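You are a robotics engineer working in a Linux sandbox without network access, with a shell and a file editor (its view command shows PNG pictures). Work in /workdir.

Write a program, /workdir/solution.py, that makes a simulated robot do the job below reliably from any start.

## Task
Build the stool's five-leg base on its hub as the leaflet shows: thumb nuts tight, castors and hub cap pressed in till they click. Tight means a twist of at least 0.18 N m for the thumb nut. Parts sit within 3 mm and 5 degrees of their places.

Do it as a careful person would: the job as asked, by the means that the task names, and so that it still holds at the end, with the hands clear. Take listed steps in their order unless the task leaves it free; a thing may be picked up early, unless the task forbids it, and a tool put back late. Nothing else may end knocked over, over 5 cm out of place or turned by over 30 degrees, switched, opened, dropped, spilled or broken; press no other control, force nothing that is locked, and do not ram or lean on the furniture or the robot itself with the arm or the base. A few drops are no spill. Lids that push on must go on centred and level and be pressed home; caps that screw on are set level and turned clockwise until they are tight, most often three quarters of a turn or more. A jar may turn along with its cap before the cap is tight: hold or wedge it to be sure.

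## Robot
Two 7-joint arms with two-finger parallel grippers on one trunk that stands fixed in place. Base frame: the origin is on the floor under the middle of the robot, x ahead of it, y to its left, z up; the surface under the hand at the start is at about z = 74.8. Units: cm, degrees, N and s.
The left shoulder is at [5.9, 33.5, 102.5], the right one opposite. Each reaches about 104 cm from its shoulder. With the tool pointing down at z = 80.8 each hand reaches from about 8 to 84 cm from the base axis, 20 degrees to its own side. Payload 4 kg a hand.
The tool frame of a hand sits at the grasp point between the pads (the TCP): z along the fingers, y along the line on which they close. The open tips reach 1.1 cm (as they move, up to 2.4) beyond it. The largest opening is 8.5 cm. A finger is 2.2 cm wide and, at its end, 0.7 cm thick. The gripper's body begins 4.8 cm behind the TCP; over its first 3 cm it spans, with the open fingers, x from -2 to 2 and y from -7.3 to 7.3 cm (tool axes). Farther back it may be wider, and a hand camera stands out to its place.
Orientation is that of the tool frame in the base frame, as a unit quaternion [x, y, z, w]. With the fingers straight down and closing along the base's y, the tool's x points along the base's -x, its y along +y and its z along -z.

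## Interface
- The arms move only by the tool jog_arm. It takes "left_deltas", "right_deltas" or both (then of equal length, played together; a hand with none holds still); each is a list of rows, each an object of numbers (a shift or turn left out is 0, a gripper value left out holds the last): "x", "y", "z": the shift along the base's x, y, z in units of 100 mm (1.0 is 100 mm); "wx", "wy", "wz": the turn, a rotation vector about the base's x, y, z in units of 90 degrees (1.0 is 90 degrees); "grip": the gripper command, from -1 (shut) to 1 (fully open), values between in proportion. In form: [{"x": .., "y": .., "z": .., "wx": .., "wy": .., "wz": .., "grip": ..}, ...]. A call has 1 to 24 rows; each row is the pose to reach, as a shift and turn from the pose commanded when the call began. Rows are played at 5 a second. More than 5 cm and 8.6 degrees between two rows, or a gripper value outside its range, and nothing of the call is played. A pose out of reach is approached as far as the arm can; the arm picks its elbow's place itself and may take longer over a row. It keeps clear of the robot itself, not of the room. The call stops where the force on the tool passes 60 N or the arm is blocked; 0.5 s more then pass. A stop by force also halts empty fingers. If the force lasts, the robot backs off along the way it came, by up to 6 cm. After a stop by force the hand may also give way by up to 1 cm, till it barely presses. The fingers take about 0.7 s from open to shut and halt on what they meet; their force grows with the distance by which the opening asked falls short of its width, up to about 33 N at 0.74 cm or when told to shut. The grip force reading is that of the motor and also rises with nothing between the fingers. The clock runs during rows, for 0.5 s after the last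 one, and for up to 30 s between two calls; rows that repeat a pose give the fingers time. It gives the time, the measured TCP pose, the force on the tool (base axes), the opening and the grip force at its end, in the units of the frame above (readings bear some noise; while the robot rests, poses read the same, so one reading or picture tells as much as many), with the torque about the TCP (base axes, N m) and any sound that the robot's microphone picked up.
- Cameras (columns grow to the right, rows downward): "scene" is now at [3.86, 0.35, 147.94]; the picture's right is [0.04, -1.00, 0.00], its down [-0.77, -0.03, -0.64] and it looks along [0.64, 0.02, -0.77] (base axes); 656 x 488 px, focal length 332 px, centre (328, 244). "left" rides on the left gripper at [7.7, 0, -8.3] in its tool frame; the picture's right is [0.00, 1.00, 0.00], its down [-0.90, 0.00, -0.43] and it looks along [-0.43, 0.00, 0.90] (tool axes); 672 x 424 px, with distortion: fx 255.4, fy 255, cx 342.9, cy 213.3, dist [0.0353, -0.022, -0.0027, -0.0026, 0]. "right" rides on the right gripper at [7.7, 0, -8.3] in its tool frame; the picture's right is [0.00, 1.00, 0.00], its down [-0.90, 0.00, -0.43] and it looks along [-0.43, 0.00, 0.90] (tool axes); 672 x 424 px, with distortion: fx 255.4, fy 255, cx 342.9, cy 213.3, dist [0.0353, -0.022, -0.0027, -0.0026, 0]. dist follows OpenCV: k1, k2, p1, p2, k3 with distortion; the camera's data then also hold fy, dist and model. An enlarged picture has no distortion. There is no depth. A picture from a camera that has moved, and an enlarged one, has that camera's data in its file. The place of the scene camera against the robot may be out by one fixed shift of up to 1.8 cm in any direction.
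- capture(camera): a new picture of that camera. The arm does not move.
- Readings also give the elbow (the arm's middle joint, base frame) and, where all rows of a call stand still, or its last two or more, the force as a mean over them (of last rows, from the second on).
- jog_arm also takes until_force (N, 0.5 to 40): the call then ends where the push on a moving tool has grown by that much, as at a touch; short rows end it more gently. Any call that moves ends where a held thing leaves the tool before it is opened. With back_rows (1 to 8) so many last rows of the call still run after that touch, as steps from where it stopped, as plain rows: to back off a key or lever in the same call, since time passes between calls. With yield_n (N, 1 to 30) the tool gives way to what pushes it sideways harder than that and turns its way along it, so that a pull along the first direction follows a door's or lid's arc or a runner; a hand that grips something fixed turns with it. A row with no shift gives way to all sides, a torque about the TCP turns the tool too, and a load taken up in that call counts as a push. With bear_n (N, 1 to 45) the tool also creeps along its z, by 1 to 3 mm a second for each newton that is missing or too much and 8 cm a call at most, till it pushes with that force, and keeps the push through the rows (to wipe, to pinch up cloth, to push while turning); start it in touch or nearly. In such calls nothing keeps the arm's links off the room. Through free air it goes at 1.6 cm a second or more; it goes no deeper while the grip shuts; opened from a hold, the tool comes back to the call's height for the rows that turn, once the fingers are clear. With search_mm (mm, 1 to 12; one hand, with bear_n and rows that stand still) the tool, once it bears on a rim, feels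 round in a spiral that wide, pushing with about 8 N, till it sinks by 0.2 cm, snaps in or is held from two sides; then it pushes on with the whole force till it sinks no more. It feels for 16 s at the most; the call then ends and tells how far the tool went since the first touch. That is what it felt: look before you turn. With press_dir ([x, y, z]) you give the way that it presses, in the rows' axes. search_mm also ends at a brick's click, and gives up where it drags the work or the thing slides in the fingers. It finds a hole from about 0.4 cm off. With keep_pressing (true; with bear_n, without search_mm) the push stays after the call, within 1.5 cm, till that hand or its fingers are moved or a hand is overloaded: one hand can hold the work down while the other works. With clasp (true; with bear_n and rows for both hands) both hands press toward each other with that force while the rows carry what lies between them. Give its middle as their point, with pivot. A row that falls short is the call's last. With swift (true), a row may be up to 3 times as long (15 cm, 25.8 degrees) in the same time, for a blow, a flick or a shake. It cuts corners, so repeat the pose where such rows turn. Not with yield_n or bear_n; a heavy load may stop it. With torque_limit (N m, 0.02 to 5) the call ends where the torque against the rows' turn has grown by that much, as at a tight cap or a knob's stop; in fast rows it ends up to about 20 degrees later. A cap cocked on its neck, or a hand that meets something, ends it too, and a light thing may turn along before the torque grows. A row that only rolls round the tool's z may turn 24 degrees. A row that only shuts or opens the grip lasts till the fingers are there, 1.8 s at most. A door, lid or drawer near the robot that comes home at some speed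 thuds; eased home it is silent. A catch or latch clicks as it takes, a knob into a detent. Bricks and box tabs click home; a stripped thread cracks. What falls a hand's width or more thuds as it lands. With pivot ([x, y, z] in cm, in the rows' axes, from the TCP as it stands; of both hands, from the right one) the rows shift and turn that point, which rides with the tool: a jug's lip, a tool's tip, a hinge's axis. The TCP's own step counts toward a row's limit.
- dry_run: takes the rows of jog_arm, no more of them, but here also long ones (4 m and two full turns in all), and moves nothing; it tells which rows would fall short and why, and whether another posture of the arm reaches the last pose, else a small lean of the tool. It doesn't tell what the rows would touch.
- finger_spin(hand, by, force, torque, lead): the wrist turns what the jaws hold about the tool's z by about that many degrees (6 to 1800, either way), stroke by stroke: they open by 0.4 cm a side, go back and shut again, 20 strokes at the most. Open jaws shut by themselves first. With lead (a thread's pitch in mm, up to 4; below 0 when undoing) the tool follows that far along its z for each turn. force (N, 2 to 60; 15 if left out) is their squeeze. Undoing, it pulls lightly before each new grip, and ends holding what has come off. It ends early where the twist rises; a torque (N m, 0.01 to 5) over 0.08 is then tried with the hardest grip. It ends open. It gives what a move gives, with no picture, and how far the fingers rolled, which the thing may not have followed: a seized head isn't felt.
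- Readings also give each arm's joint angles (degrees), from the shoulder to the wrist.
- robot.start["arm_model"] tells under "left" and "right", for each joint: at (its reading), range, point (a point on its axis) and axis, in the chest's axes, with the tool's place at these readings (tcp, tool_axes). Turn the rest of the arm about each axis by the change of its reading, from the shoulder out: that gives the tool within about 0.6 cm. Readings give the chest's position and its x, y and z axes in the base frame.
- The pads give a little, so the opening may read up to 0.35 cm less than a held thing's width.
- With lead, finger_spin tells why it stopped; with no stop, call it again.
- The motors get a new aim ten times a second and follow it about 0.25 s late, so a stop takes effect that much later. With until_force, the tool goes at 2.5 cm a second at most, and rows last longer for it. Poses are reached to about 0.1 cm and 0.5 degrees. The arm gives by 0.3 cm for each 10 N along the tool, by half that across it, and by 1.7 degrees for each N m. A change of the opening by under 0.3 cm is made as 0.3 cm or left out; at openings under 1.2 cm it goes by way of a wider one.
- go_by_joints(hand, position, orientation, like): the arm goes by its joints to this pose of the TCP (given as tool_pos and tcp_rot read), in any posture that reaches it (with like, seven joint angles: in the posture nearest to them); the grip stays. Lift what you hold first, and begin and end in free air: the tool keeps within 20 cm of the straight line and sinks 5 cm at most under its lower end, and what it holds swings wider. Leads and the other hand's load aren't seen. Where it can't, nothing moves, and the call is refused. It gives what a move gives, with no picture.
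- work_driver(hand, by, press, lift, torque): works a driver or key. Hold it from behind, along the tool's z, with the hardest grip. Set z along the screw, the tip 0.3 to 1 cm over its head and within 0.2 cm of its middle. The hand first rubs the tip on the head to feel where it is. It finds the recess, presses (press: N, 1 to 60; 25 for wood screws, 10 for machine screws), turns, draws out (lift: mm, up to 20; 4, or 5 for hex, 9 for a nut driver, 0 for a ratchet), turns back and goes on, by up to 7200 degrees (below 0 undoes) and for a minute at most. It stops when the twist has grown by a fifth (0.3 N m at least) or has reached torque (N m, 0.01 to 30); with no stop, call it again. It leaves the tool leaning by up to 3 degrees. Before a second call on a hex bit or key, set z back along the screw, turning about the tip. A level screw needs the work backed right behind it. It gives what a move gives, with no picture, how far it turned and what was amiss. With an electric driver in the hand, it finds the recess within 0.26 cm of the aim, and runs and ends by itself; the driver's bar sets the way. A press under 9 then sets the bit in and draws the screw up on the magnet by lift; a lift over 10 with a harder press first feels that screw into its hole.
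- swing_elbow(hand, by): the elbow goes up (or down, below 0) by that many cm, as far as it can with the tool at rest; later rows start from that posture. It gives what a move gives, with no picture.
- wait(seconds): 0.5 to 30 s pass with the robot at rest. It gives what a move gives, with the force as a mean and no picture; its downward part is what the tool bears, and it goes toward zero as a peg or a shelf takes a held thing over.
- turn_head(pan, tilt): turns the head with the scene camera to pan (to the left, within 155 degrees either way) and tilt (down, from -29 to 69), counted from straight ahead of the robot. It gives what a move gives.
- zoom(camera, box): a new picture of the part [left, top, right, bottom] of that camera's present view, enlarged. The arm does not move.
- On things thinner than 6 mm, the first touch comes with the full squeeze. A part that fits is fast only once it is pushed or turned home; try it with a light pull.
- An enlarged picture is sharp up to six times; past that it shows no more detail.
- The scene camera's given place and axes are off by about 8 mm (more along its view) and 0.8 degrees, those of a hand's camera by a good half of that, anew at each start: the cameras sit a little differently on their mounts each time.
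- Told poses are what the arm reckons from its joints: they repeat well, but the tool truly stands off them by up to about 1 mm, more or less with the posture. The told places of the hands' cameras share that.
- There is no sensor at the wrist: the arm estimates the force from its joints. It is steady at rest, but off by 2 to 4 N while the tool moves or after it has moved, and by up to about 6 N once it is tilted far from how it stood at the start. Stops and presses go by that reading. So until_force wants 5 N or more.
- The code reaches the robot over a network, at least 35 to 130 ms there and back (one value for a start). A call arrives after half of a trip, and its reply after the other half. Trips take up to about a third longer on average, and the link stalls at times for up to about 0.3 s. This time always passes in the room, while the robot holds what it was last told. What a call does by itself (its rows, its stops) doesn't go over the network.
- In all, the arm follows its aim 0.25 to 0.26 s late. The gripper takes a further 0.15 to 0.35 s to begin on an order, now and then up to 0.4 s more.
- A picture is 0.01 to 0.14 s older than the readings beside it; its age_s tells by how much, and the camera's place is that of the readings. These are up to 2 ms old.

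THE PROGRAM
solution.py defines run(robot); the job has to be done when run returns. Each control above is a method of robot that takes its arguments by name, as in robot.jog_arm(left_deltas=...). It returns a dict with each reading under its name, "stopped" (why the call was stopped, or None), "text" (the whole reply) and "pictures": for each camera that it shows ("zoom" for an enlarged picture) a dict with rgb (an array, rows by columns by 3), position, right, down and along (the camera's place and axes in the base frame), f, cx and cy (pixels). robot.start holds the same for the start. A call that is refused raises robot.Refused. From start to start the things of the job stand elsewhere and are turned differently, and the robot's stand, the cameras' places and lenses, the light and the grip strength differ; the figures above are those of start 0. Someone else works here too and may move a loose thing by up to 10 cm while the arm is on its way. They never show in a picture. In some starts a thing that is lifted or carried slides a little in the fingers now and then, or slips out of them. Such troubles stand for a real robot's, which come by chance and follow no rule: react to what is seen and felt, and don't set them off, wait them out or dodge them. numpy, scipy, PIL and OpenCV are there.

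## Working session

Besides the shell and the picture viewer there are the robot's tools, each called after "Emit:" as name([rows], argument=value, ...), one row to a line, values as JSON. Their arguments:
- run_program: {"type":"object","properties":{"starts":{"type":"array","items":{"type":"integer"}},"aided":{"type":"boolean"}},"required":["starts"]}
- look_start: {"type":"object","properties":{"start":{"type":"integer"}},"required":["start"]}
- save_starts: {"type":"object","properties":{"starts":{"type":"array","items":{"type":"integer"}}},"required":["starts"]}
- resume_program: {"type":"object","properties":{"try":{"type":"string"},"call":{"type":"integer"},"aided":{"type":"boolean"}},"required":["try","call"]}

Start 0 reads:
clock: 0.0
left_tool_pos: [47.87, 25.62, 102.62]
left_tcp_rot: [0.001, 1.0, 0.0, -0.001]
left_force: [0.0, 0.0, 0.0]
left_torque: [0.0, 0.0, 0.0]
left_grip_width: 8.51
left_gripper_force: 0.1
left_joint angles: [-8.2, 19.2, -25.0, 88.9, 8.3, 73.8, 162.2]
left_elbow: [19.41, 35.52, 142.3]
right_tool_pos: [43.37, -15.33, 107.48]
right_tcp_rot: [0.0, 1.0, 0.0, 0.0]
right_force: [0.0, 0.0, 0.0]
right_torque: [0.0, 0.0, 0.0]
right_grip_width: 8.51
right_gripper_force: 0.1
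right_joint angles: [-5.2, 18.8, -42.7, 83.7, 12.7, 82.3, 142.4]
right_elbow: [19.0, -34.9, 142.39]
chest position: [-0.02, 0.0, 102.46]
chest axes: [[1.0, 0.0, 0.0], [0.0, 1.0, 0.0], [0.0, 0.0, 1.0]]
head pan, tilt: [2.1, 50.5]
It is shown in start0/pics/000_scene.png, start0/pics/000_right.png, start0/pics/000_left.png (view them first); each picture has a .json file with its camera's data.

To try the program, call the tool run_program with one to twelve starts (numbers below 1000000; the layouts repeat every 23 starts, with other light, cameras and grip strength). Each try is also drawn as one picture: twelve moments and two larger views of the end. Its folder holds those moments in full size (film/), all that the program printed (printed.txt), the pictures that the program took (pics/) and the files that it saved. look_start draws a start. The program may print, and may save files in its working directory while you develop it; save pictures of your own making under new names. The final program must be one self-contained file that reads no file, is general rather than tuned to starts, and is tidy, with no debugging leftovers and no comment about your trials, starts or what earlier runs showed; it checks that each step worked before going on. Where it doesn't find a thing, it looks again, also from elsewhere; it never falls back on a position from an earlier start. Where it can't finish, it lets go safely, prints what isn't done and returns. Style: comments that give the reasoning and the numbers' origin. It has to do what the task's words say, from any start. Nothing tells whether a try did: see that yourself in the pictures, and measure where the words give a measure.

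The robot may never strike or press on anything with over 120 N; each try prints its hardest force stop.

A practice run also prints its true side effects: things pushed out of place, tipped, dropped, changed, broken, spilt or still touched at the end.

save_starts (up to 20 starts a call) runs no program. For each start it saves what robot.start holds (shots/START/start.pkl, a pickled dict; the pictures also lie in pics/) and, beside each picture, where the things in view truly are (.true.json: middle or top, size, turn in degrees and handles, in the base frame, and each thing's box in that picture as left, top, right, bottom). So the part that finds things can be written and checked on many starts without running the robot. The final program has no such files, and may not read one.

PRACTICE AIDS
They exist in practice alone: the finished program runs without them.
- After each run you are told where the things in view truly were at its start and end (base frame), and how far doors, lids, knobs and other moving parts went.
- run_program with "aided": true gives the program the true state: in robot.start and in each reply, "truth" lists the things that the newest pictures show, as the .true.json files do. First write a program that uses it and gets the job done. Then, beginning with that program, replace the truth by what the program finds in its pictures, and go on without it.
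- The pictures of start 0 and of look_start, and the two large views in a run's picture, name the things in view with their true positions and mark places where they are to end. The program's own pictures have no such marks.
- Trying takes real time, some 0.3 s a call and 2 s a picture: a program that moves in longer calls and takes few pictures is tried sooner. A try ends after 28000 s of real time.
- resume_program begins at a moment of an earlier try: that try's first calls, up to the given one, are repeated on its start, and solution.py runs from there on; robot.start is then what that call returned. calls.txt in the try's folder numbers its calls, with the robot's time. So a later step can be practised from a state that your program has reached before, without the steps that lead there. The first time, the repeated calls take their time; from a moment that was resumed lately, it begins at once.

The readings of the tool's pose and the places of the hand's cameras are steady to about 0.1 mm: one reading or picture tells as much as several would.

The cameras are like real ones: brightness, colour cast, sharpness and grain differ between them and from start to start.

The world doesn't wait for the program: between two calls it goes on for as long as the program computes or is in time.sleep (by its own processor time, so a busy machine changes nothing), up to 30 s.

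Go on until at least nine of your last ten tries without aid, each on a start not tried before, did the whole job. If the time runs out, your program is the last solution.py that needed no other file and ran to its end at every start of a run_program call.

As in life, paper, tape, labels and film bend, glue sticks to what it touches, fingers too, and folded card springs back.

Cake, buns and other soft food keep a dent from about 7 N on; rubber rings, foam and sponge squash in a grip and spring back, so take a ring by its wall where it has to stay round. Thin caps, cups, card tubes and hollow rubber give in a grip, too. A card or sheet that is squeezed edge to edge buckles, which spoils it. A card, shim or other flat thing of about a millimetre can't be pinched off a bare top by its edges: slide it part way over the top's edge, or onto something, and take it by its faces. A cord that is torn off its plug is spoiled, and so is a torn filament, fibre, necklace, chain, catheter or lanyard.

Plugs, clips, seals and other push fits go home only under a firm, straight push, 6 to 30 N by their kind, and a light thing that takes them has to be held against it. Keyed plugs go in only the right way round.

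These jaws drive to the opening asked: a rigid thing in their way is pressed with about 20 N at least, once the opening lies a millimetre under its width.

```bash
cd /workdir; ls -laR . | head -50; cat start0/pics/*.json; nproc; free -g; python3 -V
```

```text
.:
total 16
drwxr-xr-x  4 agent agent 4096 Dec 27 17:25 .
drwxr-xr-x 22 root  root  4096 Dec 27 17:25 ..
drwxr-xr-x  2 agent agent 4096 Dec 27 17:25 pics
drwxr-xr-x  3 agent agent 4096 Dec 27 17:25 start0

./pics:
total 8
drwxr-xr-x 2 agent agent 4096 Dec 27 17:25 .
drwxr-xr-x 4 agent agent 4096 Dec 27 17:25 ..

./start0:
total 12
drwxr-xr-x 3 agent agent 4096 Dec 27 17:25 .
drwxr-xr-x 4 agent agent 4096 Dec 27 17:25 ..
drwxr-xr-x 2 agent agent 4096 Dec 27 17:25 pics

./start0/pics:
total 1260
drwxr-xr-x 2 agent agent   4096 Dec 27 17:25 .
drwxr-xr-x 3 agent agent   4096 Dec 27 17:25 ..
-rw-r--r-- 1 agent agent    272 Jan  1  1970 000_left.json
-rw-r--r-- 1 agent agent 402149 Jan  1  1970 000_left.png
-rw-r--r-- 1 agent agent    270 Jan  1  1970 000_right.json
-rw-r--r-- 1 agent agent 376420 Jan  1  1970 000_right.png
-rw-r--r-- 1 agent agent    194 Jan  1  1970 000_scene.json
-rw-r--r-- 1 agent agent 486922 Jan  1  1970 000_scene.png
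{"position": [40.2, 25.59, 111.0], "right": [0.0016, 1.0, -0.0005], "down": [0.9026, -0.0013, 0.4305], "along": [0.4305, -0.0012, -0.9026], "f": 255.4, "cx": 342.9, "cy": 213.3, "fy": 255.0, "dist": [0.0353, -0.022, -0.0027, -0.0026, 0], "model": "radial", "age_s": 0.043}{"position": [35.71, -15.37, 115.76], "right": [0.0005, 1.0, -0.0], "down": [0.9019, -0.0005, 0.432], "along": [0.432, -0.0003, -0.9019], "f": 255.4, "cx": 342.9, "cy": 213.3, "fy": 255.0, "dist": [0.0353, -0.022, -0.0027, -0.0026, 0], "model": "radial", "age_s": 0.034}{"position": [3.86, 0.35, 147.94], "right": [0.0372, -0.9993, 0.0], "down": [-0.7706, -0.0287, -0.6366], "along": [0.6362, 0.0237, -0.7712], "f": 332.3, "cx": 328.0, "cy": 244.0, "age_s": 0.053}2
               total        used        free      shared  buff/cache   available
Mem:               3           0           3           0           0           3
Swap:              0           0           0
Python 3.13.15
```

View /workdir/start0/pics/000_scene.png

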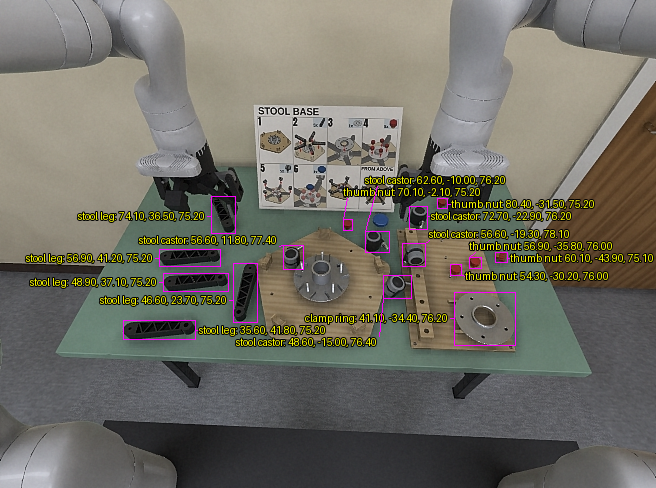

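View /workdir/start0/pics/000_left.png

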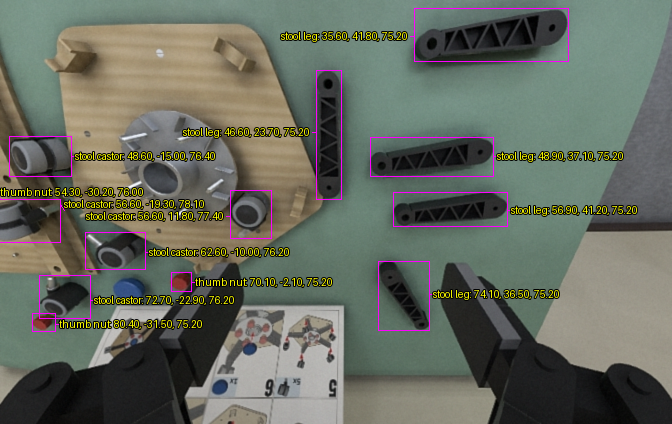

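View /workdir/start0/pics/000_right.png

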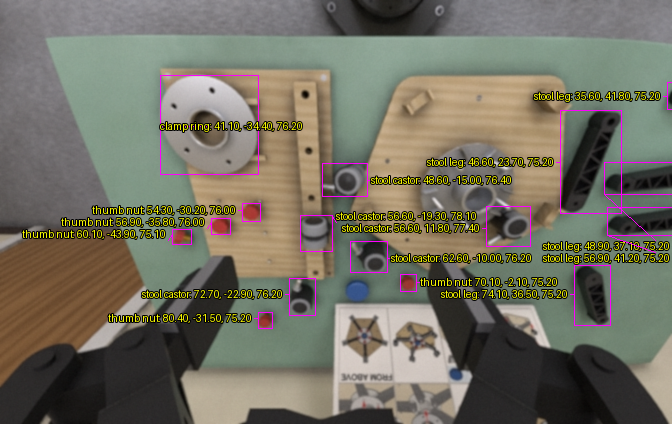

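Emit:
save_starts(starts=[0,1,2,3,4,5,6,7,8,9,10,11])

```text
shots/0: start.pkl, pics/000_scene.true.json, pics/000_right.true.json, pics/000_left.true.json
shots/1: start.pkl, pics/000_scene.true.json, pics/000_right.true.json, pics/000_left.true.json
shots/2: start.pkl, pics/000_scene.true.json, pics/000_right.true.json, pics/000_left.true.json
shots/3: start.pkl, pics/000_scene.true.json, pics/000_right.true.json, pics/000_left.true.json
shots/4: start.pkl, pics/000_scene.true.json, pics/000_right.true.json, pics/000_left.true.json
shots/5: start.pkl, pics/000_scene.true.json, pics/000_right.true.json, pics/000_left.true.json
shots/6: start.pkl, pics/000_scene.true.json, pics/000_right.true.json, pics/000_left.true.json
shots/7: start.pkl, pics/000_scene.true.json, pics/000_right.true.json, pics/000_left.true.json
shots/8: start.pkl, pics/000_scene.true.json, pics/000_right.true.json, pics/000_left.true.json
shots/9: start.pkl, pics/000_scene.true.json, pics/000_right.true.json, pics/000_left.true.json
shots/10: start.pkl, pics/000_scene.true.json, pics/000_right.true.json, pics/000_left.true.json
shots/11: start.pkl, pics/000_scene.true.json, pics/000_right.true.json, pics/000_left.true.json
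```

```bash
cd /workdir; cat > solution.py <<'EOF'
import pickle
def run(robot):
    s = robot.start
    print({k: (v if k not in ('pictures',) else None) for k, v in s.items()})
    for box in ([250,100,410,215],[250,110,335,170],[325,110,410,170],[250,155,335,215],[325,155,410,215],[250,220,400,340],[285,245,360,305],[390,220,530,355],[110,190,270,345]):
        r = robot.zoom(camera='scene', box=box)
        print(r['text'])
        print({k:(v if k!='rgb' else v.shape) for k,v in r['pictures']['zoom'].items()})
EOF
```

```text
(no output)
```

Emit:
run_program(starts=[0], aided=true)

```text
start 0: the program ran to its end; ended at 1 s after 9 calls; force stops 0; side effects: none; picture: runs/002_start0/film.png
truly, at the start (base frame, cm): stool leg middle [46.6, 23.7, 75.2], turned 179.0 degrees; stool leg middle [35.6, 41.8, 75.2], turned -84.0 degrees; stool leg middle [48.9, 37.1, 75.2], turned -82.0 degrees; stool leg middle [56.9, 41.2, 75.2], turned -83.0 degrees; stool leg middle [74.1, 36.5, 75.2], turned 31.0 degrees; clamp ring middle [41.1, -34.4, 76.2], turned -70.0 degrees; thumb nut middle [70.1, -2.1, 75.2], turned 72.0 degrees; stool castor middle [62.6, -10.0, 76.2], turned 124.0 degrees; thumb nut middle [54.3, -30.2, 76.0], turned 26.0 degrees; stool castor middle [48.6, -15.0, 76.4], turned 178.0 degrees; thumb nut middle [56.9, -35.8, 76.0], turned -86.0 degrees; stool castor middle [56.6, 11.8, 77.4], turned -139.0 degrees; thumb nut middle [80.4, -31.5, 75.2], turned 94.0 degrees; stool castor middle [56.6, -19.3, 78.1], turned -90.0 degrees; thumb nut middle [60.1, -43.9, 75.1], turned -52.0 degrees; stool castor middle [72.7, -22.9, 76.2], turned 70.0 degrees
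truly, at the end (base frame, cm): stool leg middle [46.6, 23.7, 75.2], turned 179.0 degrees; stool leg middle [35.6, 41.8, 75.2], turned -84.0 degrees; stool leg middle [48.9, 37.1, 75.2], turned -82.0 degrees; stool leg middle [56.9, 41.2, 75.2], turned -83.0 degrees; stool leg middle [74.1, 36.5, 75.2], turned 31.0 degrees; clamp ring middle [41.1, -34.4, 76.2], turned -70.0 degrees; thumb nut middle [70.1, -2.1, 75.2], turned 72.0 degrees; stool castor middle [62.6, -10.0, 76.2], turned 124.0 degrees; thumb nut middle [54.3, -30.2, 76.0], turned 26.0 degrees; stool castor middle [48.6, -15.0, 76.4], turned 178.0 degrees; thumb nut middle [56.9, -35.8, 76.0], turned -86.0 degrees; stool castor middle [56.6, 11.8, 77.4], turned -139.0 degrees; thumb nut middle [80.4, -31.5, 75.2], turned 94.0 degrees; stool castor middle [56.6, -19.3, 78.1], turned -90.0 degrees; thumb nut middle [60.1, -43.9, 75.1], turned -52.0 degrees; stool castor middle [72.7, -22.9, 76.2], turned 70.0 degrees
), 'f': 1362.6, 'cx': 319.8, 'cy': 598.6, 'age_s': 0.046, 'rgb': (488, 656, 3)}
7.72 times; it has an f, cx and cy of its own
{'position': array([  3.86,   0.35, 147.94]), 'right': array([ 0.0372, -0.9993,  0.    ]), 'down': array([-0.7706, -0.0287, -0.6366]), 'along': array([ 0.6362,  0.0237, -0.7712]), 'f': 2564.8, 'cx': 602.0, 'cy': 1046.6, 'age_s': 0.04, 'rgb': (488, 656, 3)}
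7.72 times; it has an f, cx and cy of its own
{'position': array([  3.86,   0.36, 147.94]), 'right': array([ 0.0372, -0.9993,  0.    ]), 'down': array([-0.7706, -0.0287, -0.6366]), 'along': array([ 0.6362,  0.0237, -0.7712]), 'f': 2564.8, 'cx': 23.2, 'cy': 1046.6, 'age_s': 0.024, 'rgb': (488, 656, 3)}
7.72 times; it has an f, cx and cy of its own
{'position': array([  3.86,   0.35, 147.94]), 'right': array([ 0.0372, -0.9993,  0.    ]), 'down': array([-0.7706, -0.0287, -0.6366]), 'along': array([ 0.6362,  0.0237, -0.7712]), 'f': 2564.8, 'cx': 602.0, 'cy': 699.3, 'age_s': 0.04, 'rgb': (488, 656, 3)}
7.72 times; it has an f, cx and cy of its own
{'position': array([  3.86,   0.35, 147.94]), 'right': array([ 0.0372, -0.9993,  0.    ]), 'down': array([-0.7706, -0.0287, -0.6366]), 'along': array([ 0.6362,  0.0237, -0.7712]), 'f': 2564.8, 'cx': 23.2, 'cy': 699.3, 'age_s': 0.044, 'rgb': (488, 656, 3)}
4.07 times; it has an f, cx and cy of its own
{'position': array([  3.86,   0.35, 147.94]), 'right': array([ 0.0372, -0.9993,  0.    ]), 'down': array([-0.7706, -0.0287, -0.6366]), 'along': array([ 0.6362,  0.0237, -0.7712]), 'f': 1351.5, 'cx': 340.2, 'cy': 97.6, 'age_s': 0.028, 'rgb': (488, 656, 3)}
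8.13 times; it has an f, cx and cy of its own
{'position': array([  3.86,   0.35, 147.94]), 'right': array([ 0.0372, -0.9993,  0.    ]), 'down': array([-0.7706, -0.0287, -0.6366]), 'along': array([ 0.6362,  0.0237, -0.7712]), 'f': 2703.0, 'cx': 372.7, 'cy': -8.1, 'age_s': 0.045, 'rgb': (488, 656, 3)}
3.62 times; it has an f, cx and cy of its own
{'position': array([  3.86,   0.35, 147.94]), 'right': array([ 0.0372, -0.9993,  0.    ]), 'down': array([-0.7706, -0.0287, -0.6366]), 'along': array([ 0.6362,  0.0237, -0.7712]), 'f': 1201.3, 'cx': -149.2, 'cy': 86.8, 'age_s': 0.038, 'rgb': (488, 656, 3)}
3.15 times; it has an f, cx and cy of its own
{'position': array([  3.86,   0.35, 147.94]), 'right': array([ 0.0372, -0.9993,  0.    ]), 'down': array([-0.7706, -0.0287, -0.6366]), 'along': array([ 0.6362,  0.0237, -0.7712]), 'f': 1046.3, 'cx': 762.5, 'cy': 170.0, 'age_s': 0.032, 'rgb': (488, 656, 3)}
```

```bash
cd /workdir; ls -R runs | head -50; head -c 7000 runs/002_start0/printed.txt; echo; cat shots/0/pics/000_scene.true.json | head -c 2500
```

```text
runs:
002_start0

runs/002_start0:
calls.txt
film
film.png
pics
printed.txt
solution.py

runs/002_start0/film:
00_0s.png
01_0s.png
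02_0s.png
03_0s.png
04_0s.png
05_0s.png
06_1s.png
07_1s.png
08_1s.png
09_1s.png
10_1s.png
11_1s.png

runs/002_start0/pics:
000_left.json
000_left.png
000_right.json
000_right.png
000_scene.json
000_scene.png
001_zoom.json
001_zoom.png
002_zoom.json
002_zoom.png
003_zoom.json
003_zoom.png
004_zoom.json
004_zoom.png
005_zoom.json
005_zoom.png
006_zoom.json
006_zoom.png
007_zoom.json
007_zoom.png
008_zoom.json
008_zoom.png
009_zoom.json
009_zoom.png
{'stopped': None, 'text': 'clock: 0.0\nleft_tool_pos: [47.87, 25.62, 102.62]\nleft_tcp_rot: [0.001, 1.0, 0.0, -0.001]\nleft_force: [0.0, 0.0, 0.0]\nleft_torque: [0.0, 0.0, 0.0]\nleft_grip_width: 8.51\nleft_gripper_force: 0.1\nleft_joint angles: [-8.2, 19.2, -25.0, 88.9, 8.3, 73.8, 162.2]\nleft_elbow: [19.41, 35.52, 142.3]\nright_tool_pos: [43.37, -15.33, 107.48]\nright_tcp_rot: [0.0, 1.0, 0.0, 0.0]\nright_force: [0.0, 0.0, 0.0]\nright_torque: [0.0, 0.0, 0.0]\nright_grip_width: 8.51\nright_gripper_force: 0.1\nright_joint angles: [-5.2, 18.8, -42.7, 83.7, 12.7, 82.3, 142.4]\nright_elbow: [19.0, -34.9, 142.39]\nchest position: [-0.02, 0.0, 102.46]\nchest axes: [[1.0, 0.0, 0.0], [0.0, 1.0, 0.0], [0.0, 0.0, 1.0]]\nhead pan, tilt: [2.1, 50.5]', 'clock': 0.0, 'left_tool_pos': [47.87, 25.62, 102.62], 'left_tcp_rot': [0.001, 1.0, 0.0, -0.001], 'left_force': [0.0, 0.0, 0.0], 'left_torque': [0.0, 0.0, 0.0], 'left_grip_width': 8.51, 'left_gripper_force': 0.1, 'left_joint angles': [-8.2, 19.2, -25.0, 88.9, 8.3, 73.8, 162.2], 'left_elbow': [19.41, 35.52, 142.3], 'right_tool_pos': [43.37, -15.33, 107.48], 'right_tcp_rot': [0.0, 1.0, 0.0, 0.0], 'right_force': [0.0, 0.0, 0.0], 'right_torque': [0.0, 0.0, 0.0], 'right_grip_width': 8.51, 'right_gripper_force': 0.1, 'right_joint angles': [-5.2, 18.8, -42.7, 83.7, 12.7, 82.3, 142.4], 'right_elbow': [19.0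, -34.9, 142.39], 'chest position': [-0.02, 0.0, 102.46], 'chest axes': [[1.0, 0.0, 0.0], [0.0, 1.0, 0.0], [0.0, 0.0, 1.0]], 'head pan, tilt': [2.1, 50.5], 'truth': [{'name': 'stool leg', 'centre': [46.6, 23.7, 75.2], 'size': [15.8, 3.2, 2.4], 'yaw': 179.0, 'tilt': 0, 'foot_top_z': [74.0, 76.4]}, {'name': 'stool leg', 'centre': [35.6, 41.8, 75.2], 'size': [15.8, 3.2, 2.4], 'yaw': -84.0, 'tilt': 0, 'foot_top_z': [74.0, 76.4]}, {'name': 'stool leg', 'centre': [48.9, 37.1, 75.2], 'size': [15.8, 3.2, 2.4], 'yaw': -82.0, 'tilt': 0, 'foot_top_z': [74.0, 76.4]}, {'name': 'stool leg', 'centre': [56.9, 41.2, 75.2], 'size': [15.8, 3.2, 2.4], 'yaw': -83.0, 'tilt': 0, 'foot_top_z': [74.0, 76.4]}, {'name': 'stool leg', 'centre': [74.1, 36.5, 75.2], 'size': [15.8, 3.2, 2.4], 'yaw': 31.0, 'tilt': 0, 'foot_top_z': [74.0, 76.4]}, {'name': 'clamp ring', 'centre': [41.1, -34.4, 76.2], 'size': [13.6, 13.6, 1.2], 'yaw': -70.0, 'tilt': 0, 'foot_top_z': [75.6, 76.8]}, {'name': 'thumb nut', 'centre': [70.1, -2.1, 75.2], 'size': [2.6, 2.5, 2.4], 'yaw': 72.0, 'tilt': 0, 'foot_top_z': [74.0, 76.4]}, {'name': 'stool castor', 'centre': [62.6, -10.0, 76.2], 'size': [4.8, 4.4, 6.8], 'yaw': 124.0, 'tilt': 90, 'foot_top_z': [74.0, 78.4]}, {'name': 'thumb nut', 'centre': [54.3, -30.2, 76.0], 'size': [2.6, 2.5, 2.4], 'yaw': 26.0, 'tilt': 0, 'foot_top_z': [74.8, 77.2]}, {'name': 'stool castor', 'centre': [48.6, -15.0, 76.4], 'size': [4.8, 4.4, 6.8], 'yaw': 178.0, 'tilt': 71, 'foot_top_z': [73.0, 79.8]}, {'name': 'thumb nut', 'centre': [56.9, -35.8, 76.0], 'size': [2.6, 2.5, 2.4], 'yaw': -86.0, 'tilt': 0, 'foot_top_z': [74.8, 77.2]}, {'name': 'stool castor', 'centre': [56.6, 11.8, 77.4], 'size': [4.8, 4.4, 6.8], 'yaw': -139.0, 'tilt': 90, 'foot_top_z': [75.2, 79.6]}, {'name': 'thumb nut', 'centre': [80.4, -31.5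, 75.2], 'size': [2.6, 2.5, 2.4], 'yaw': 94.0, 'tilt': 0, 'foot_top_z': [74.0, 76.4]}, {'name': 'stool castor', 'centre': [56.6, -19.3, 78.1], 'size': [4.8, 4.4, 6.8], 'yaw': -90.0, 'tilt': 4, 'foot_top_z': [74.6, 81.7]}, {'name': 'thumb nut', 'centre': [60.1, -43.9, 75.1], 'size': [2.6, 2.5, 2.4], 'yaw': -52.0, 'tilt': 65, 'foot_top_z': [73.0, 77.3]}, {'name': 'stool castor', 'centre': [72.7, -22.9, 76.2], 'size': [4.8, 4.4, 6.8], 'yaw': 70.0, 'tilt': 90, 'foot_top_z': [74.0, 78.4]}], 'pictures': None, 'arm_model': {'left': {'at': [-8.2, 19.22, -24.96, 88.91, 8.3, 73.77, 162.22], 'range': [[-175.0, 175.0], [-126.0, 126.0], [-175.0, 175.0], [2.0, 145.0], [-175.0, 175.0], [-117.0, 117.0], [-175.0, 175.0]], 'point': [[6.0, 33.0, -12.84], [5.92, 33.53, 0.0], [12.69, 35.15, 19.86], [19.38, 35.53, 39.82], [38.25, 28.78, 34.06], [47.92, 25.64, 31.09], [47.9, 25.62, 14.34]], 'axis': [[0.0, 0.0, -1.0], [-0.1426, 0.9898, 0.0], [0.3259, 0.0469, 0.9442], [0.2651, 0.9541, -0.1389], [0.9135, -0.2947, -0.2805], [0.3069, 0.9517, -0.0003], [-0.001, 0.0, -1.0]], 'slides': [False, False, False, False, False, False, False], 'tcp': [47.88, 25.62, 0.14], 'tool_axes': [[-1.0, 0.0016, 0.001], [0.0016, 1.0, 0.0], [-0.001, 0.0, -1.0]]}, 'right': {'at': [-5.21, 18.82, -42.67, 83.74, 12.73, 82.34, 142.36], 'range': [[-175.0, 175.0], [-126.0, 126.0], [-175.0, 175.0], [2.0, 145.0], [-175.0, 175.0], [-117.0, 117.0], [-175.0, 175.0]], 'point': [[6.0, -33.0, -12.84], [5.95, -33.54, 0.0], [12.65, -34.79, 19.91], [19.04, -34.9, 39.97], [35.04, -21.79, 37.34], [43.35, -15.37, 35.94], [43.35, -15.34, 19.19]], 'axis': [[0.0, 0.0, 1.0], [0.0908, 0.9959, 0.0], [-0.3212, 0.0293, -0.9466], [-0.5721, 0.7905, 0.2186], [-0.7852, -0.6049, 0.1326], [-0.6102, 0.7922, 0.0002], [-0.0005, -0.0006, 1.0]], 'slides': [False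, False, False, False, False, False, False], 'tcp': [43.36, -15.34, 4.99], 'tool_axes': [[-1.0, 0.0005, -0.0005], [0.0005, 1.0, 0.0006], [0.0005, 0.0006, -1.0]]}}}
4.10 times; it has an f, cx and cy of its own
{'position': array([  3.86,   0.35, 147.94]), 'right': array([ 0.0372, -0.9993,  0.    ]), 'down': array([-0.7706, -0.0287, -0.6366]), 'along': array([ 0.6362,  0.0237, -0.7712]), 'f': 1362.6, 'cx': 319.8, 'cy': 598.6, 'age_s': 0.046, 'rgb': (488, 656, 3)}
7.72 times; it has an f, cx and cy of its own
{'position': array([  3.86,   0.35, 147.94]), 'right': array([ 0.0372, -0.9993,  0.    ]), 'down': array([-0.7706, -0.0287, -0.6366]), 'along': array([ 0.6362,  0.0237, -0.7712]), 'f': 2564.8, 'cx': 602.0, 'cy': 1046.6, 'age_s': 0.04, 'rgb': (488, 656, 3)}
7.72 times; it has an f, cx and cy of its own
{'position': array([  3.86,   0.36, 147.94]), 'right': array([ 0.0372, -0.9993,  0.    ]), 'down': array([-0.7706, -0.0287, -0.6366]), 'along': array([ 0.6362,  0.0237, -0.7712]), 'f': 2564.8, 'cx': 23.2, 'cy': 1046.6, 'age_s': 0.024, 'rgb': (488, 656, 3)}
7.72 times; it has an f, cx and cy of its own
{'position': array([  3.86,   0.35, 147.94]), 'right': array([ 0.0372, -0.9993,  0.    ]), 'down': array([-0.7706, -0.0287, -0.6366]), 'along': array([ 0.6362,  0.0237, -0.7712]), 'f': 2564.8, 'cx': 602.0, 'cy': 699.3, 'age_s': 0.04, 'rgb': (488, 656, 3)}
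7.72 times; it has an f, cx and cy of its own
{'position': array([  3.86,   0.35, 147.94]), 'right': array([ 0.0372, -0.9993,  0.    ]), 'down': array([-0.7706, -0.0287, -0.6366]), 'along': array([ 0.6362,  0.0237, -0.7712]), 'f': 2564.8, 'cx': 23.2, 'cy': 699.3, 'age_s': 0.044, 'rgb': (488, 656, 3)}
4.07 times; it has an f, cx and cy of its own
{'position': array([  3.86,   0.35, 147.94]), 'right': array([ 0.0372, -0.9993,  0.    ]), 'down': array([-0.7706, -0.0287, -0.6366]), 'along': array([ 0.6362,  0.0237, -0.7712]), 'f': 1351.5, 'cx': 340.2, 'cy': 97.6, 'age_s': 0.028, 'rgb': (488, 656, 3)}
8.13 times; it has an f, cx and cy of its own
{'position': a
{"time_s": 0.0, "things": [{"name": "stool leg", "centre": [46.6, 23.7, 75.2], "size": [15.8, 3.2, 2.4], "yaw": 179.0, "tilt": 0, "foot_top_z": [74.0, 76.4], "box": [233, 263, 257, 322]}, {"name": "stool leg", "centre": [35.6, 41.8, 75.2], "size": [15.8, 3.2, 2.4], "yaw": -84.0, "tilt": 0, "foot_top_z": [74.0, 76.4], "box": [123, 320, 195, 339]}, {"name": "stool leg", "centre": [48.9, 37.1, 75.2], "size": [15.8, 3.2, 2.4], "yaw": -82.0, "tilt": 0, "foot_top_z": [74.0, 76.4], "box": [163, 273, 228, 291]}, {"name": "stool leg", "centre": [56.9, 41.2, 75.2], "size": [15.8, 3.2, 2.4], "yaw": -83.0, "tilt": 0, "foot_top_z": [74.0, 76.4], "box": [159, 249, 220, 266]}, {"name": "stool leg", "centre": [74.1, 36.5, 75.2], "size": [15.8, 3.2, 2.4], "yaw": 31.0, "tilt": 0, "foot_top_z": [74.0, 76.4], "box": [211, 196, 235, 233]}, {"name": "clamp ring", "centre": [41.1, -34.4, 76.2], "size": [13.6, 13.6, 1.2], "yaw": -70.0, "tilt": 0, "foot_top_z": [75.6, 76.8], "box": [454, 292, 515, 345]}, {"name": "thumb nut", "centre": [70.1, -2.1, 75.2], "size": [2.6, 2.5, 2.4], "yaw": 72.0, "tilt": 0, "foot_top_z": [74.0, 76.4], "box": [343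, 219, 352, 230]}, {"name": "stool castor", "centre": [62.6, -10.0, 76.2], "size": [4.8, 4.4, 6.8], "yaw": 124.0, "tilt": 90, "foot_top_z": [74.0, 78.4], "box": [365, 231, 389, 252]}, {"name": "thumb nut", "centre": [54.3, -30.2, 76.0], "size": [2.6, 2.5, 2.4], "yaw": 26.0, "tilt": 0, "foot_top_z": [74.8, 77.2], "box": [450, 264, 461, 275]}, {"name": "stool castor", "centre": [48.6, -15.0, 76.4], "size": [4.8, 4.4, 6.8], "yaw": 178.0, "tilt": 71, "foot_top_z": [73.0, 79.8], "box": [383, 275, 411, 298]}, {"name": "thumb nut", "centre": [56.9, -35.8, 76.0], "size": [2.6, 2.5, 2.4], "yaw": -86.0, "tilt": 0, "foot_top_z": [74.8, 77.2], "box": [469, 257, 481, 268]}, {"name": "stool castor", "centre": [56.6, 11.8, 77.4], "size": [4.8, 4.4, 6.8], "yaw": -139.0, "tilt": 90, "foot_top_z": [75.2, 79.6], "box": [283, 245, 303, 269]}, {"name": "thumb nut", "centre": [80.4, -31.5, 75.2], "size": [2.6, 2.5, 2.4], "yaw": 94.0, "tilt": 0, "foot_top_z": [74.0, 76.4], "box": [437, 198, 447, 208]}, {"name": "stool castor", "centre": [56.6, -19.3, 78.1], "size": [4.8, 4.4, 6.8], "yaw": -90.0, "tilt": 4, "foot_top_z": [74.6, 81.7], "box": [402, 243, 425, 266]}, {"name": "thumb nut", "centre": [60.1, -43.9, 75.1], "size": [2.6, 2.5, 2.4], "yaw": -52.0, "tilt": 65, "foot_top_z": [73.0, 77.3], "box": [495, 252, 507, 262]}, {"name": "stool castor", "centre": [72.7, -2
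```

View /workdir/runs/002_start0/pics/001_zoom.png

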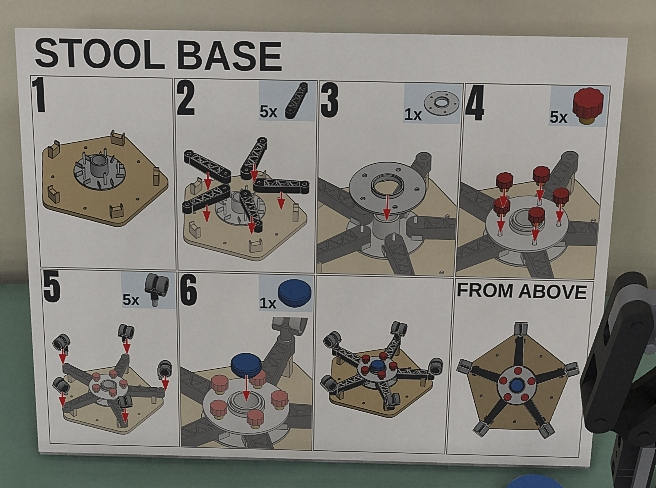

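```bash
cd /workdir; mkdir -p tmp; cat > mont.py <<'EOF'
import sys
from PIL import Image
def mont(files, out, cols=2, scale=1.0):
    ims=[Image.open(f).convert('RGB') if isinstance(f,str) else Image.fromarray(f) for f in files]
    ims=[i.resize((int(i.width*scale),int(i.height*scale)),Image.LANCZOS) for i in ims]
    w=max(i.width for i in ims);h=max(i.height for i in ims)
    rows=(len(ims)+cols-1)//cols
    M=Image.new('RGB',(w*cols,h*rows))
    for k,i in enumerate(ims): M.paste(i,((k%cols)*w,(k//cols)*h))
    M.save(out)
if __name__=='__main__':
    mont(sys.argv[4:],sys.argv[1],int(sys.argv[2]),float(sys.argv[3]))
EOF
python3 mont.py tmp/a.png 2 1 runs/002_start0/pics/00[2-5]_zoom.png; python3 mont.py tmp/b.png 2 1 runs/002_start0/pics/00[6-9]_zoom.png
```

```text
(no output)
```

View /workdir/tmp/a.png

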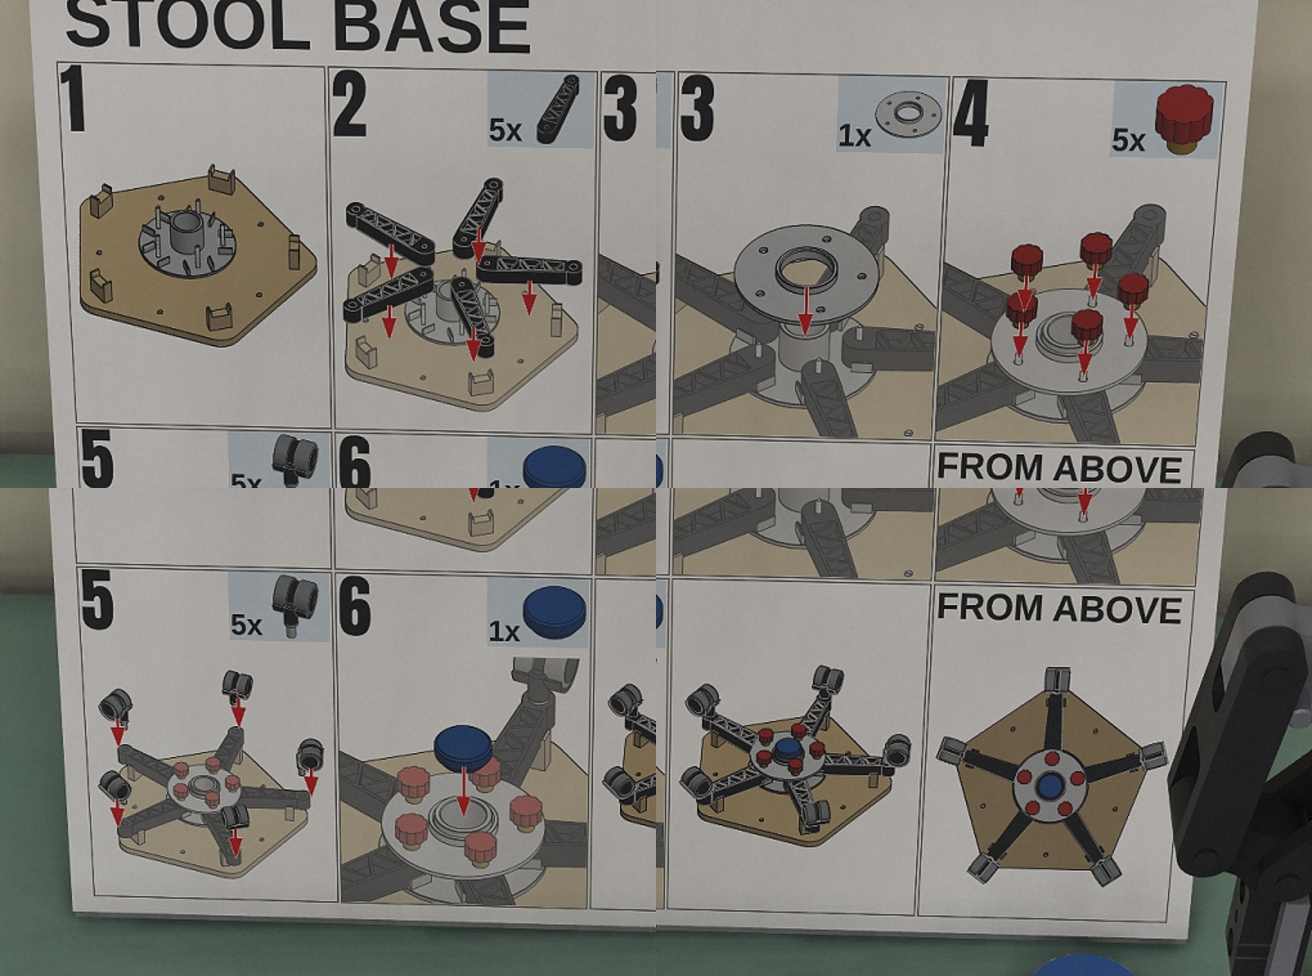

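View /workdir/tmp/b.png

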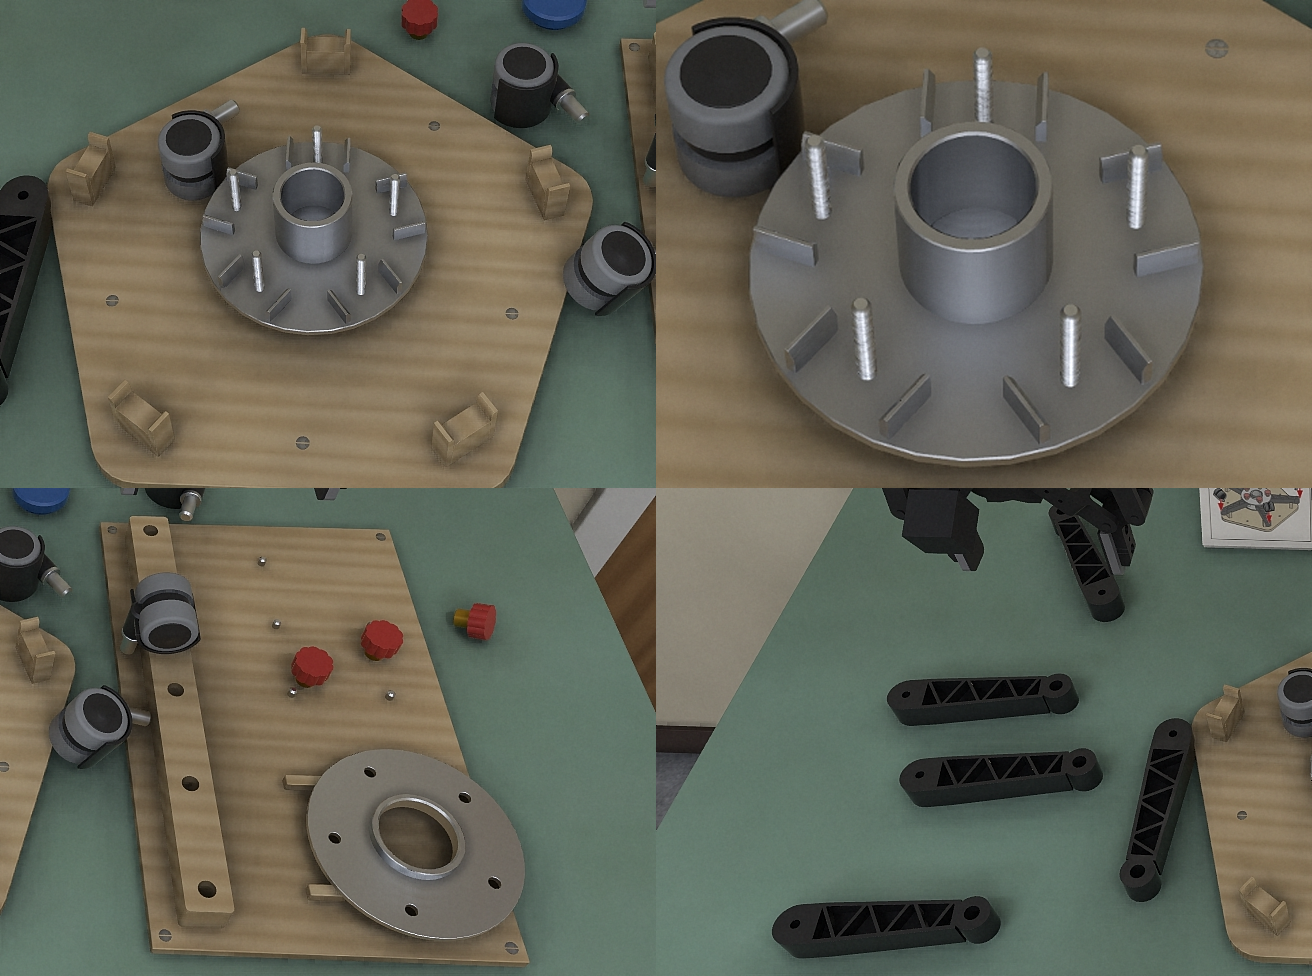

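```bash
cd /workdir; cat > tmp/a.py <<'EOF'
import pickle, json, numpy as np, sys
sys.path.insert(0,'.')
from mont import mont
ims=[]
for s in range(12):
    st=pickle.load(open(f'shots/{s}/start.pkl','rb'))
    ims.append(st['pictures']['scene']['rgb'][90:400,40:620])
    T={}
    for c in ('scene','left','right'):
        for t in json.load(open(f'shots/{s}/pics/000_{c}.true.json'))['things']:
            T[(t['name'],tuple(t['centre']))]=t
    print('==',s, st['left_tool_pos'], st['right_tool_pos'], st['head pan, tilt'], st['pictures']['scene']['position'], st['chest position'])
    for n in sorted(set(k[0] for k in T)):
        print(' ',n, ' | '.join('%.0f,%.0f,%.1f y%d t%d'%(*t['centre'],t['yaw'],t['tilt']) for k,t in T.items() if k[0]==n))
mont(ims[:6],'tmp/a.png',2,1.2); mont(ims[6:],'tmp/b.png',2,1.2)
EOF
python3 tmp/a.py
```

```text
== 0 [47.87, 25.62, 102.62] [43.37, -15.33, 107.48] [2.1, 50.5] [  3.86   0.35 147.94] [-0.02, 0.0, 102.46]
  clamp ring 41,-34,76.2 y-70 t0
  stool castor 63,-10,76.2 y124 t90 | 49,-15,76.4 y178 t71 | 57,12,77.4 y-139 t90 | 57,-19,78.1 y-90 t4 | 73,-23,76.2 y70 t90
  stool leg 47,24,75.2 y179 t0 | 36,42,75.2 y-84 t0 | 49,37,75.2 y-82 t0 | 57,41,75.2 y-83 t0 | 74,36,75.2 y31 t0
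  thumb nut 70,-2,75.2 y72 t0 | 54,-30,76.0 y26 t0 | 57,-36,76.0 y-86 t0 | 80,-32,75.2 y94 t0 | 60,-44,75.1 y-52 t65
== 1 [44.06, 13.11, 108.44] [43.41, -32.72, 106.0] [-6.9, 56.7] [  2.92  -1.03 146.94] [0.01, -0.01, 102.48]
  clamp ring 45,-43,76.2 y-63 t7
  stool castor 41,-3,77.4 y-58 t90 | 70,-8,77.0 y138 t99 | 46,-15,77.4 y-165 t90 | 56,2,77.4 y-119 t90 | 60,-9,77.4 y-153 t90
  stool leg 36,26,75.2 y51 t0 | 40,10,75.2 y-160 t0 | 48,27,75.2 y-77 t0 | 66,8,75.2 y106 t0 | 64,25,75.2 y17 t0
  thumb nut 68,-47,76.0 y22 t0 | 44,-21,75.2 y49 t0 | 55,-59,75.2 y-46 t0 | 59,-49,76.0 y99 t0 | 39,-27,76.0 y-121 t0
== 2 [47.34, 26.78, 105.4] [50.06, -21.07, 101.58] [3.2, 56.6] [  3.     0.49 146.98] [-0.0, -0.01, 102.48]
  clamp ring 36,-38,76.2 y-70 t0
  stool castor 41,-11,77.4 y-96 t90 | 48,-12,77.4 y79 t90 | 64,-15,76.2 y23 t90 | 55,-21,76.8 y-122 t98 | 56,-1,77.4 y-55 t90
  stool leg 32,48,75.2 y83 t0 | 34,24,75.2 y-95 t0 | 45,33,75.2 y-89 t0 | 52,27,75.2 y-86 t0 | 68,30,75.2 y67 t0
  thumb nut 35,-15,75.2 y36 t0 | 38,-20,75.2 y109 t0 | 58,-30,76.0 y93 t0 | 80,-40,75.2 y-77 t0 | 73,-30,75.2 y78 t0
== 3 [49.1, 23.34, 103.4] [50.62, -19.67, 103.2] [3.7, 64.5] [  1.74   0.47 145.86] [0.02, 0.01, 102.48]
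  clamp ring 42,-34,76.2 y-70 t0
  stool castor 35,-16,76.8 y-127 t98 | 42,1,77.4 y-42 t90 | 44,11,77.4 y-78 t90 | 65,-11,76.2 y-20 t90 | 48,-10,77.4 y-124 t90
  stool leg 37,28,75.2 y92 t0 | 44,33,75.2 y-86 t0 | 65,47,75.2 y104 t0 | 57,29,75.2 y-35 t0 | 74,34,75.2 y-90 t0
  thumb nut 69,-30,76.0 y-108 t0 | 68,-40,76.0 y102 t0 | 72,4,75.2 y101 t0 | 81,-21,75.2 y-130 t0 | 73,-16,75.2 y81 t0
== 4 [44.86, 30.66, 111.56] [44.78, -10.35, 109.15] [8.9, 51.2] [  3.67   1.45 147.83] [0.01, 0.0, 102.48]
  clamp ring 47,-25,76.2 y-93 t0
  stool castor 73,-7,76.2 y24 t90 | 57,-1,77.4 y-111 t90 | 63,-24,77.0 y-60 t90 | 44,-7,76.2 y-160 t90 | 73,18,76.2 y39 t90
  stool leg 40,51,75.2 y75 t0 | 45,33,75.2 y-92 t0 | 56,40,75.2 y73 t0 | 67,32,75.2 y-56 t0 | 76,52,75.2 y-56 t0
  thumb nut 88,-18,75.2 y1 t0 | 71,-30,76.0 y173 t0 | 53,-10,75.3 y-31 t90 | 69,-39,75.2 y152 t0 | 65,-30,76.0 y177 t0
== 5 [49.89, 21.56, 104.71] [50.71, -19.47, 102.79] [-5.6, 51.1] [  3.73  -0.91 147.82] [0.0, -0.01, 102.48]
  clamp ring 52,-39,76.2 y-69 t0
  stool castor 45,-15,76.5 y104 t80 | 47,-4,77.4 y-180 t90 | 59,-20,76.2 y-150 t90 | 62,-9,77.4 y68 t90 | 82,-24,76.2 y117 t90
  stool leg 47,27,75.2 y-100 t0 | 54,32,75.2 y-88 t0 | 62,31,75.2 y-94 t0 | 68,27,75.2 y-93 t0 | 88,26,75.2 y-7 t0
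  thumb nut 67,-35,76.0 y28 t0 | 49,-22,76.0 y-167 t0 | 66,-30,76.0 y57 t0 | 76,-17,75.2 y117 t0 | 68,-49,75.2 y-84 t0
== 6 [51.52, 17.07, 100.88] [46.88, -27.51, 107.21] [-1.1, 55.9] [  3.11  -0.17 147.07] [-0.02, 0.01, 102.47]
  clamp ring 37,-39,76.2 y-69 t0
  stool castor 55,-12,77.4 y76 t90 | 29,-16,76.2 y-45 t90 | 52,-50,76.2 y155 t90 | 43,-12,77.4 y111 t90 | 42,-20,76.2 y-134 t90
  stool leg 31,26,75.2 y-91 t0 | 38,32,75.2 y-77 t0 | 45,35,75.2 y-93 t0 | 59,32,75.2 y102 t0 | 62,14,75.2 y-105 t0
  thumb nut 61,-18,75.2 y68 t0 | 67,-23,75.2 y-162 t0 | 65,-9,75.2 y-79 t0 | 80,-24,75.2 y16 t0 | 80,-31,75.2 y-123 t0
== 7 [41.54, 19.68, 108.5] [53.07, -11.59, 102.21] [9.0, 52.6] [  3.47   1.43 147.58] [0.0, -0.0, 102.48]
  clamp ring 52,-21,76.2 y-72 t0
  stool castor 70,9,77.4 y-30 t90 | 44,14,77.3 y-136 t106 | 76,-15,77.0 y124 t90 | 69,24,77.4 y167 t90 | 79,-4,76.4 y21 t77
  stool leg 45,34,75.2 y76 t0 | 52,51,75.2 y-89 t0 | 57,48,75.2 y-92 t0 | 66,52,75.2 y-114 t0 | 78,55,75.2 y-128 t0
  thumb nut 67,-33,75.2 y166 t0 | 74,-36,75.2 y-157 t0 | 45,-1,75.2 y-75 t0 | 64,-27,76.0 y123 t0 | 72,-0,75.2 y-118 t0
== 8 [43.55, 14.78, 110.66] [49.0, -23.49, 102.17] [-2.9, 55.9] [  3.1   -0.44 147.08] [0.0, -0.01, 102.49]
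  clamp ring 41,-35,76.2 y-65 t0
  stool castor 49,-14,77.4 y-59 t90 | 67,-12,76.8 y57 t128 | 41,-4,77.4 y14 t90 | 56,-31,77.0 y-176 t90 | 62,0,77.4 y-73 t90
  stool leg 37,30,75.2 y-85 t0 | 44,36,75.2 y-93 t0 | 55,37,75.2 y-86 t0 | 63,37,75.2 y-87 t0 | 64,21,75.2 y23 t0
  thumb nut 44,-53,75.2 y-93 t0 | 38,-17,75.2 y84 t0 | 63,-31,76.0 y-127 t0 | 54,-50,75.2 y100 t0 | 73,-1,75.2 y115 t0
== 9 [43.27, 15.51, 105.04] [47.3, -26.75, 104.61] [-2.7, 46.5] [  4.35  -0.47 148.61] [-0.01, 0.01, 102.48]
  clamp ring 46,-38,76.2 y-70 t0
  stool castor 44,-24,78.1 y-41 t5 | 65,-11,77.4 y87 t90 | 80,-46,76.2 y38 t90 | 55,-9,77.4 y52 t90 | 66,-1,77.4 y51 t90
  stool leg 39,23,75.2 y-84 t0 | 45,29,75.2 y89 t0 | 53,31,75.2 y-96 t0 | 65,37,75.2 y-62 t0 | 74,29,75.2 y84 t0
  thumb nut 84,-33,75.2 y-9 t0 | 76,-18,75.2 y-25 t0 | 67,-18,75.2 y111 t0 | 61,-28,76.0 y-98 t0 | 69,-39,76.0 y141 t0
== 10 [43.52, 14.84, 104.76] [52.44, -34.42, 102.13] [-9.8, 47.5] [  4.1   -1.68 148.43] [-0.01, 0.0, 102.47]
  clamp ring 52,-36,76.2 y-64 t0
  stool castor 50,8,77.4 y104 t90 | 67,-37,77.0 y34 t90 | 58,-9,77.4 y53 t90 | 49,-2,77.4 y-152 t90 | 68,-21,76.9 y-116 t98
  stool leg 43,28,75.2 y-90 t0 | 50,34,75.2 y-102 t0 | 55,19,75.2 y-3 t0 | 63,32,75.2 y73 t0 | 83,40,75.2 y8 t0
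  thumb nut 48,-16,75.2 y152 t180 | 70,-14,75.2 y107 t0 | 81,-22,75.2 y-88 t0 | 86,-36,75.2 y37 t0 | 67,-29,76.0 y160 t0
== 11 [44.05, 13.23, 104.66] [42.39, -17.94, 108.6] [2.3, 53.0] [  3.52   0.37 147.53] [0.01, -0.01, 102.47]
  clamp ring 52,-37,76.2 y-71 t0
  stool castor 64,-11,77.4 y-153 t90 | 44,-7,77.4 y122 t90 | 77,-6,76.2 y83 t90 | 66,-21,76.9 y-128 t100 | 69,3,77.4 y-19 t90
  stool leg 45,24,75.2 y-100 t0 | 53,40,75.2 y-104 t0 | 60,30,75.2 y-92 t0 | 79,20,75.2 y-79 t0 | 68,29,75.2 y-98 t0
  thumb nut 76,-30,76.0 y-41 t0 | 82,-50,75.2 y54 t0 | 48,-19,75.2 y-80 t0 | 70,-34,76.0 y-139 t0 | 68,-40,76.0 y123 t0
```

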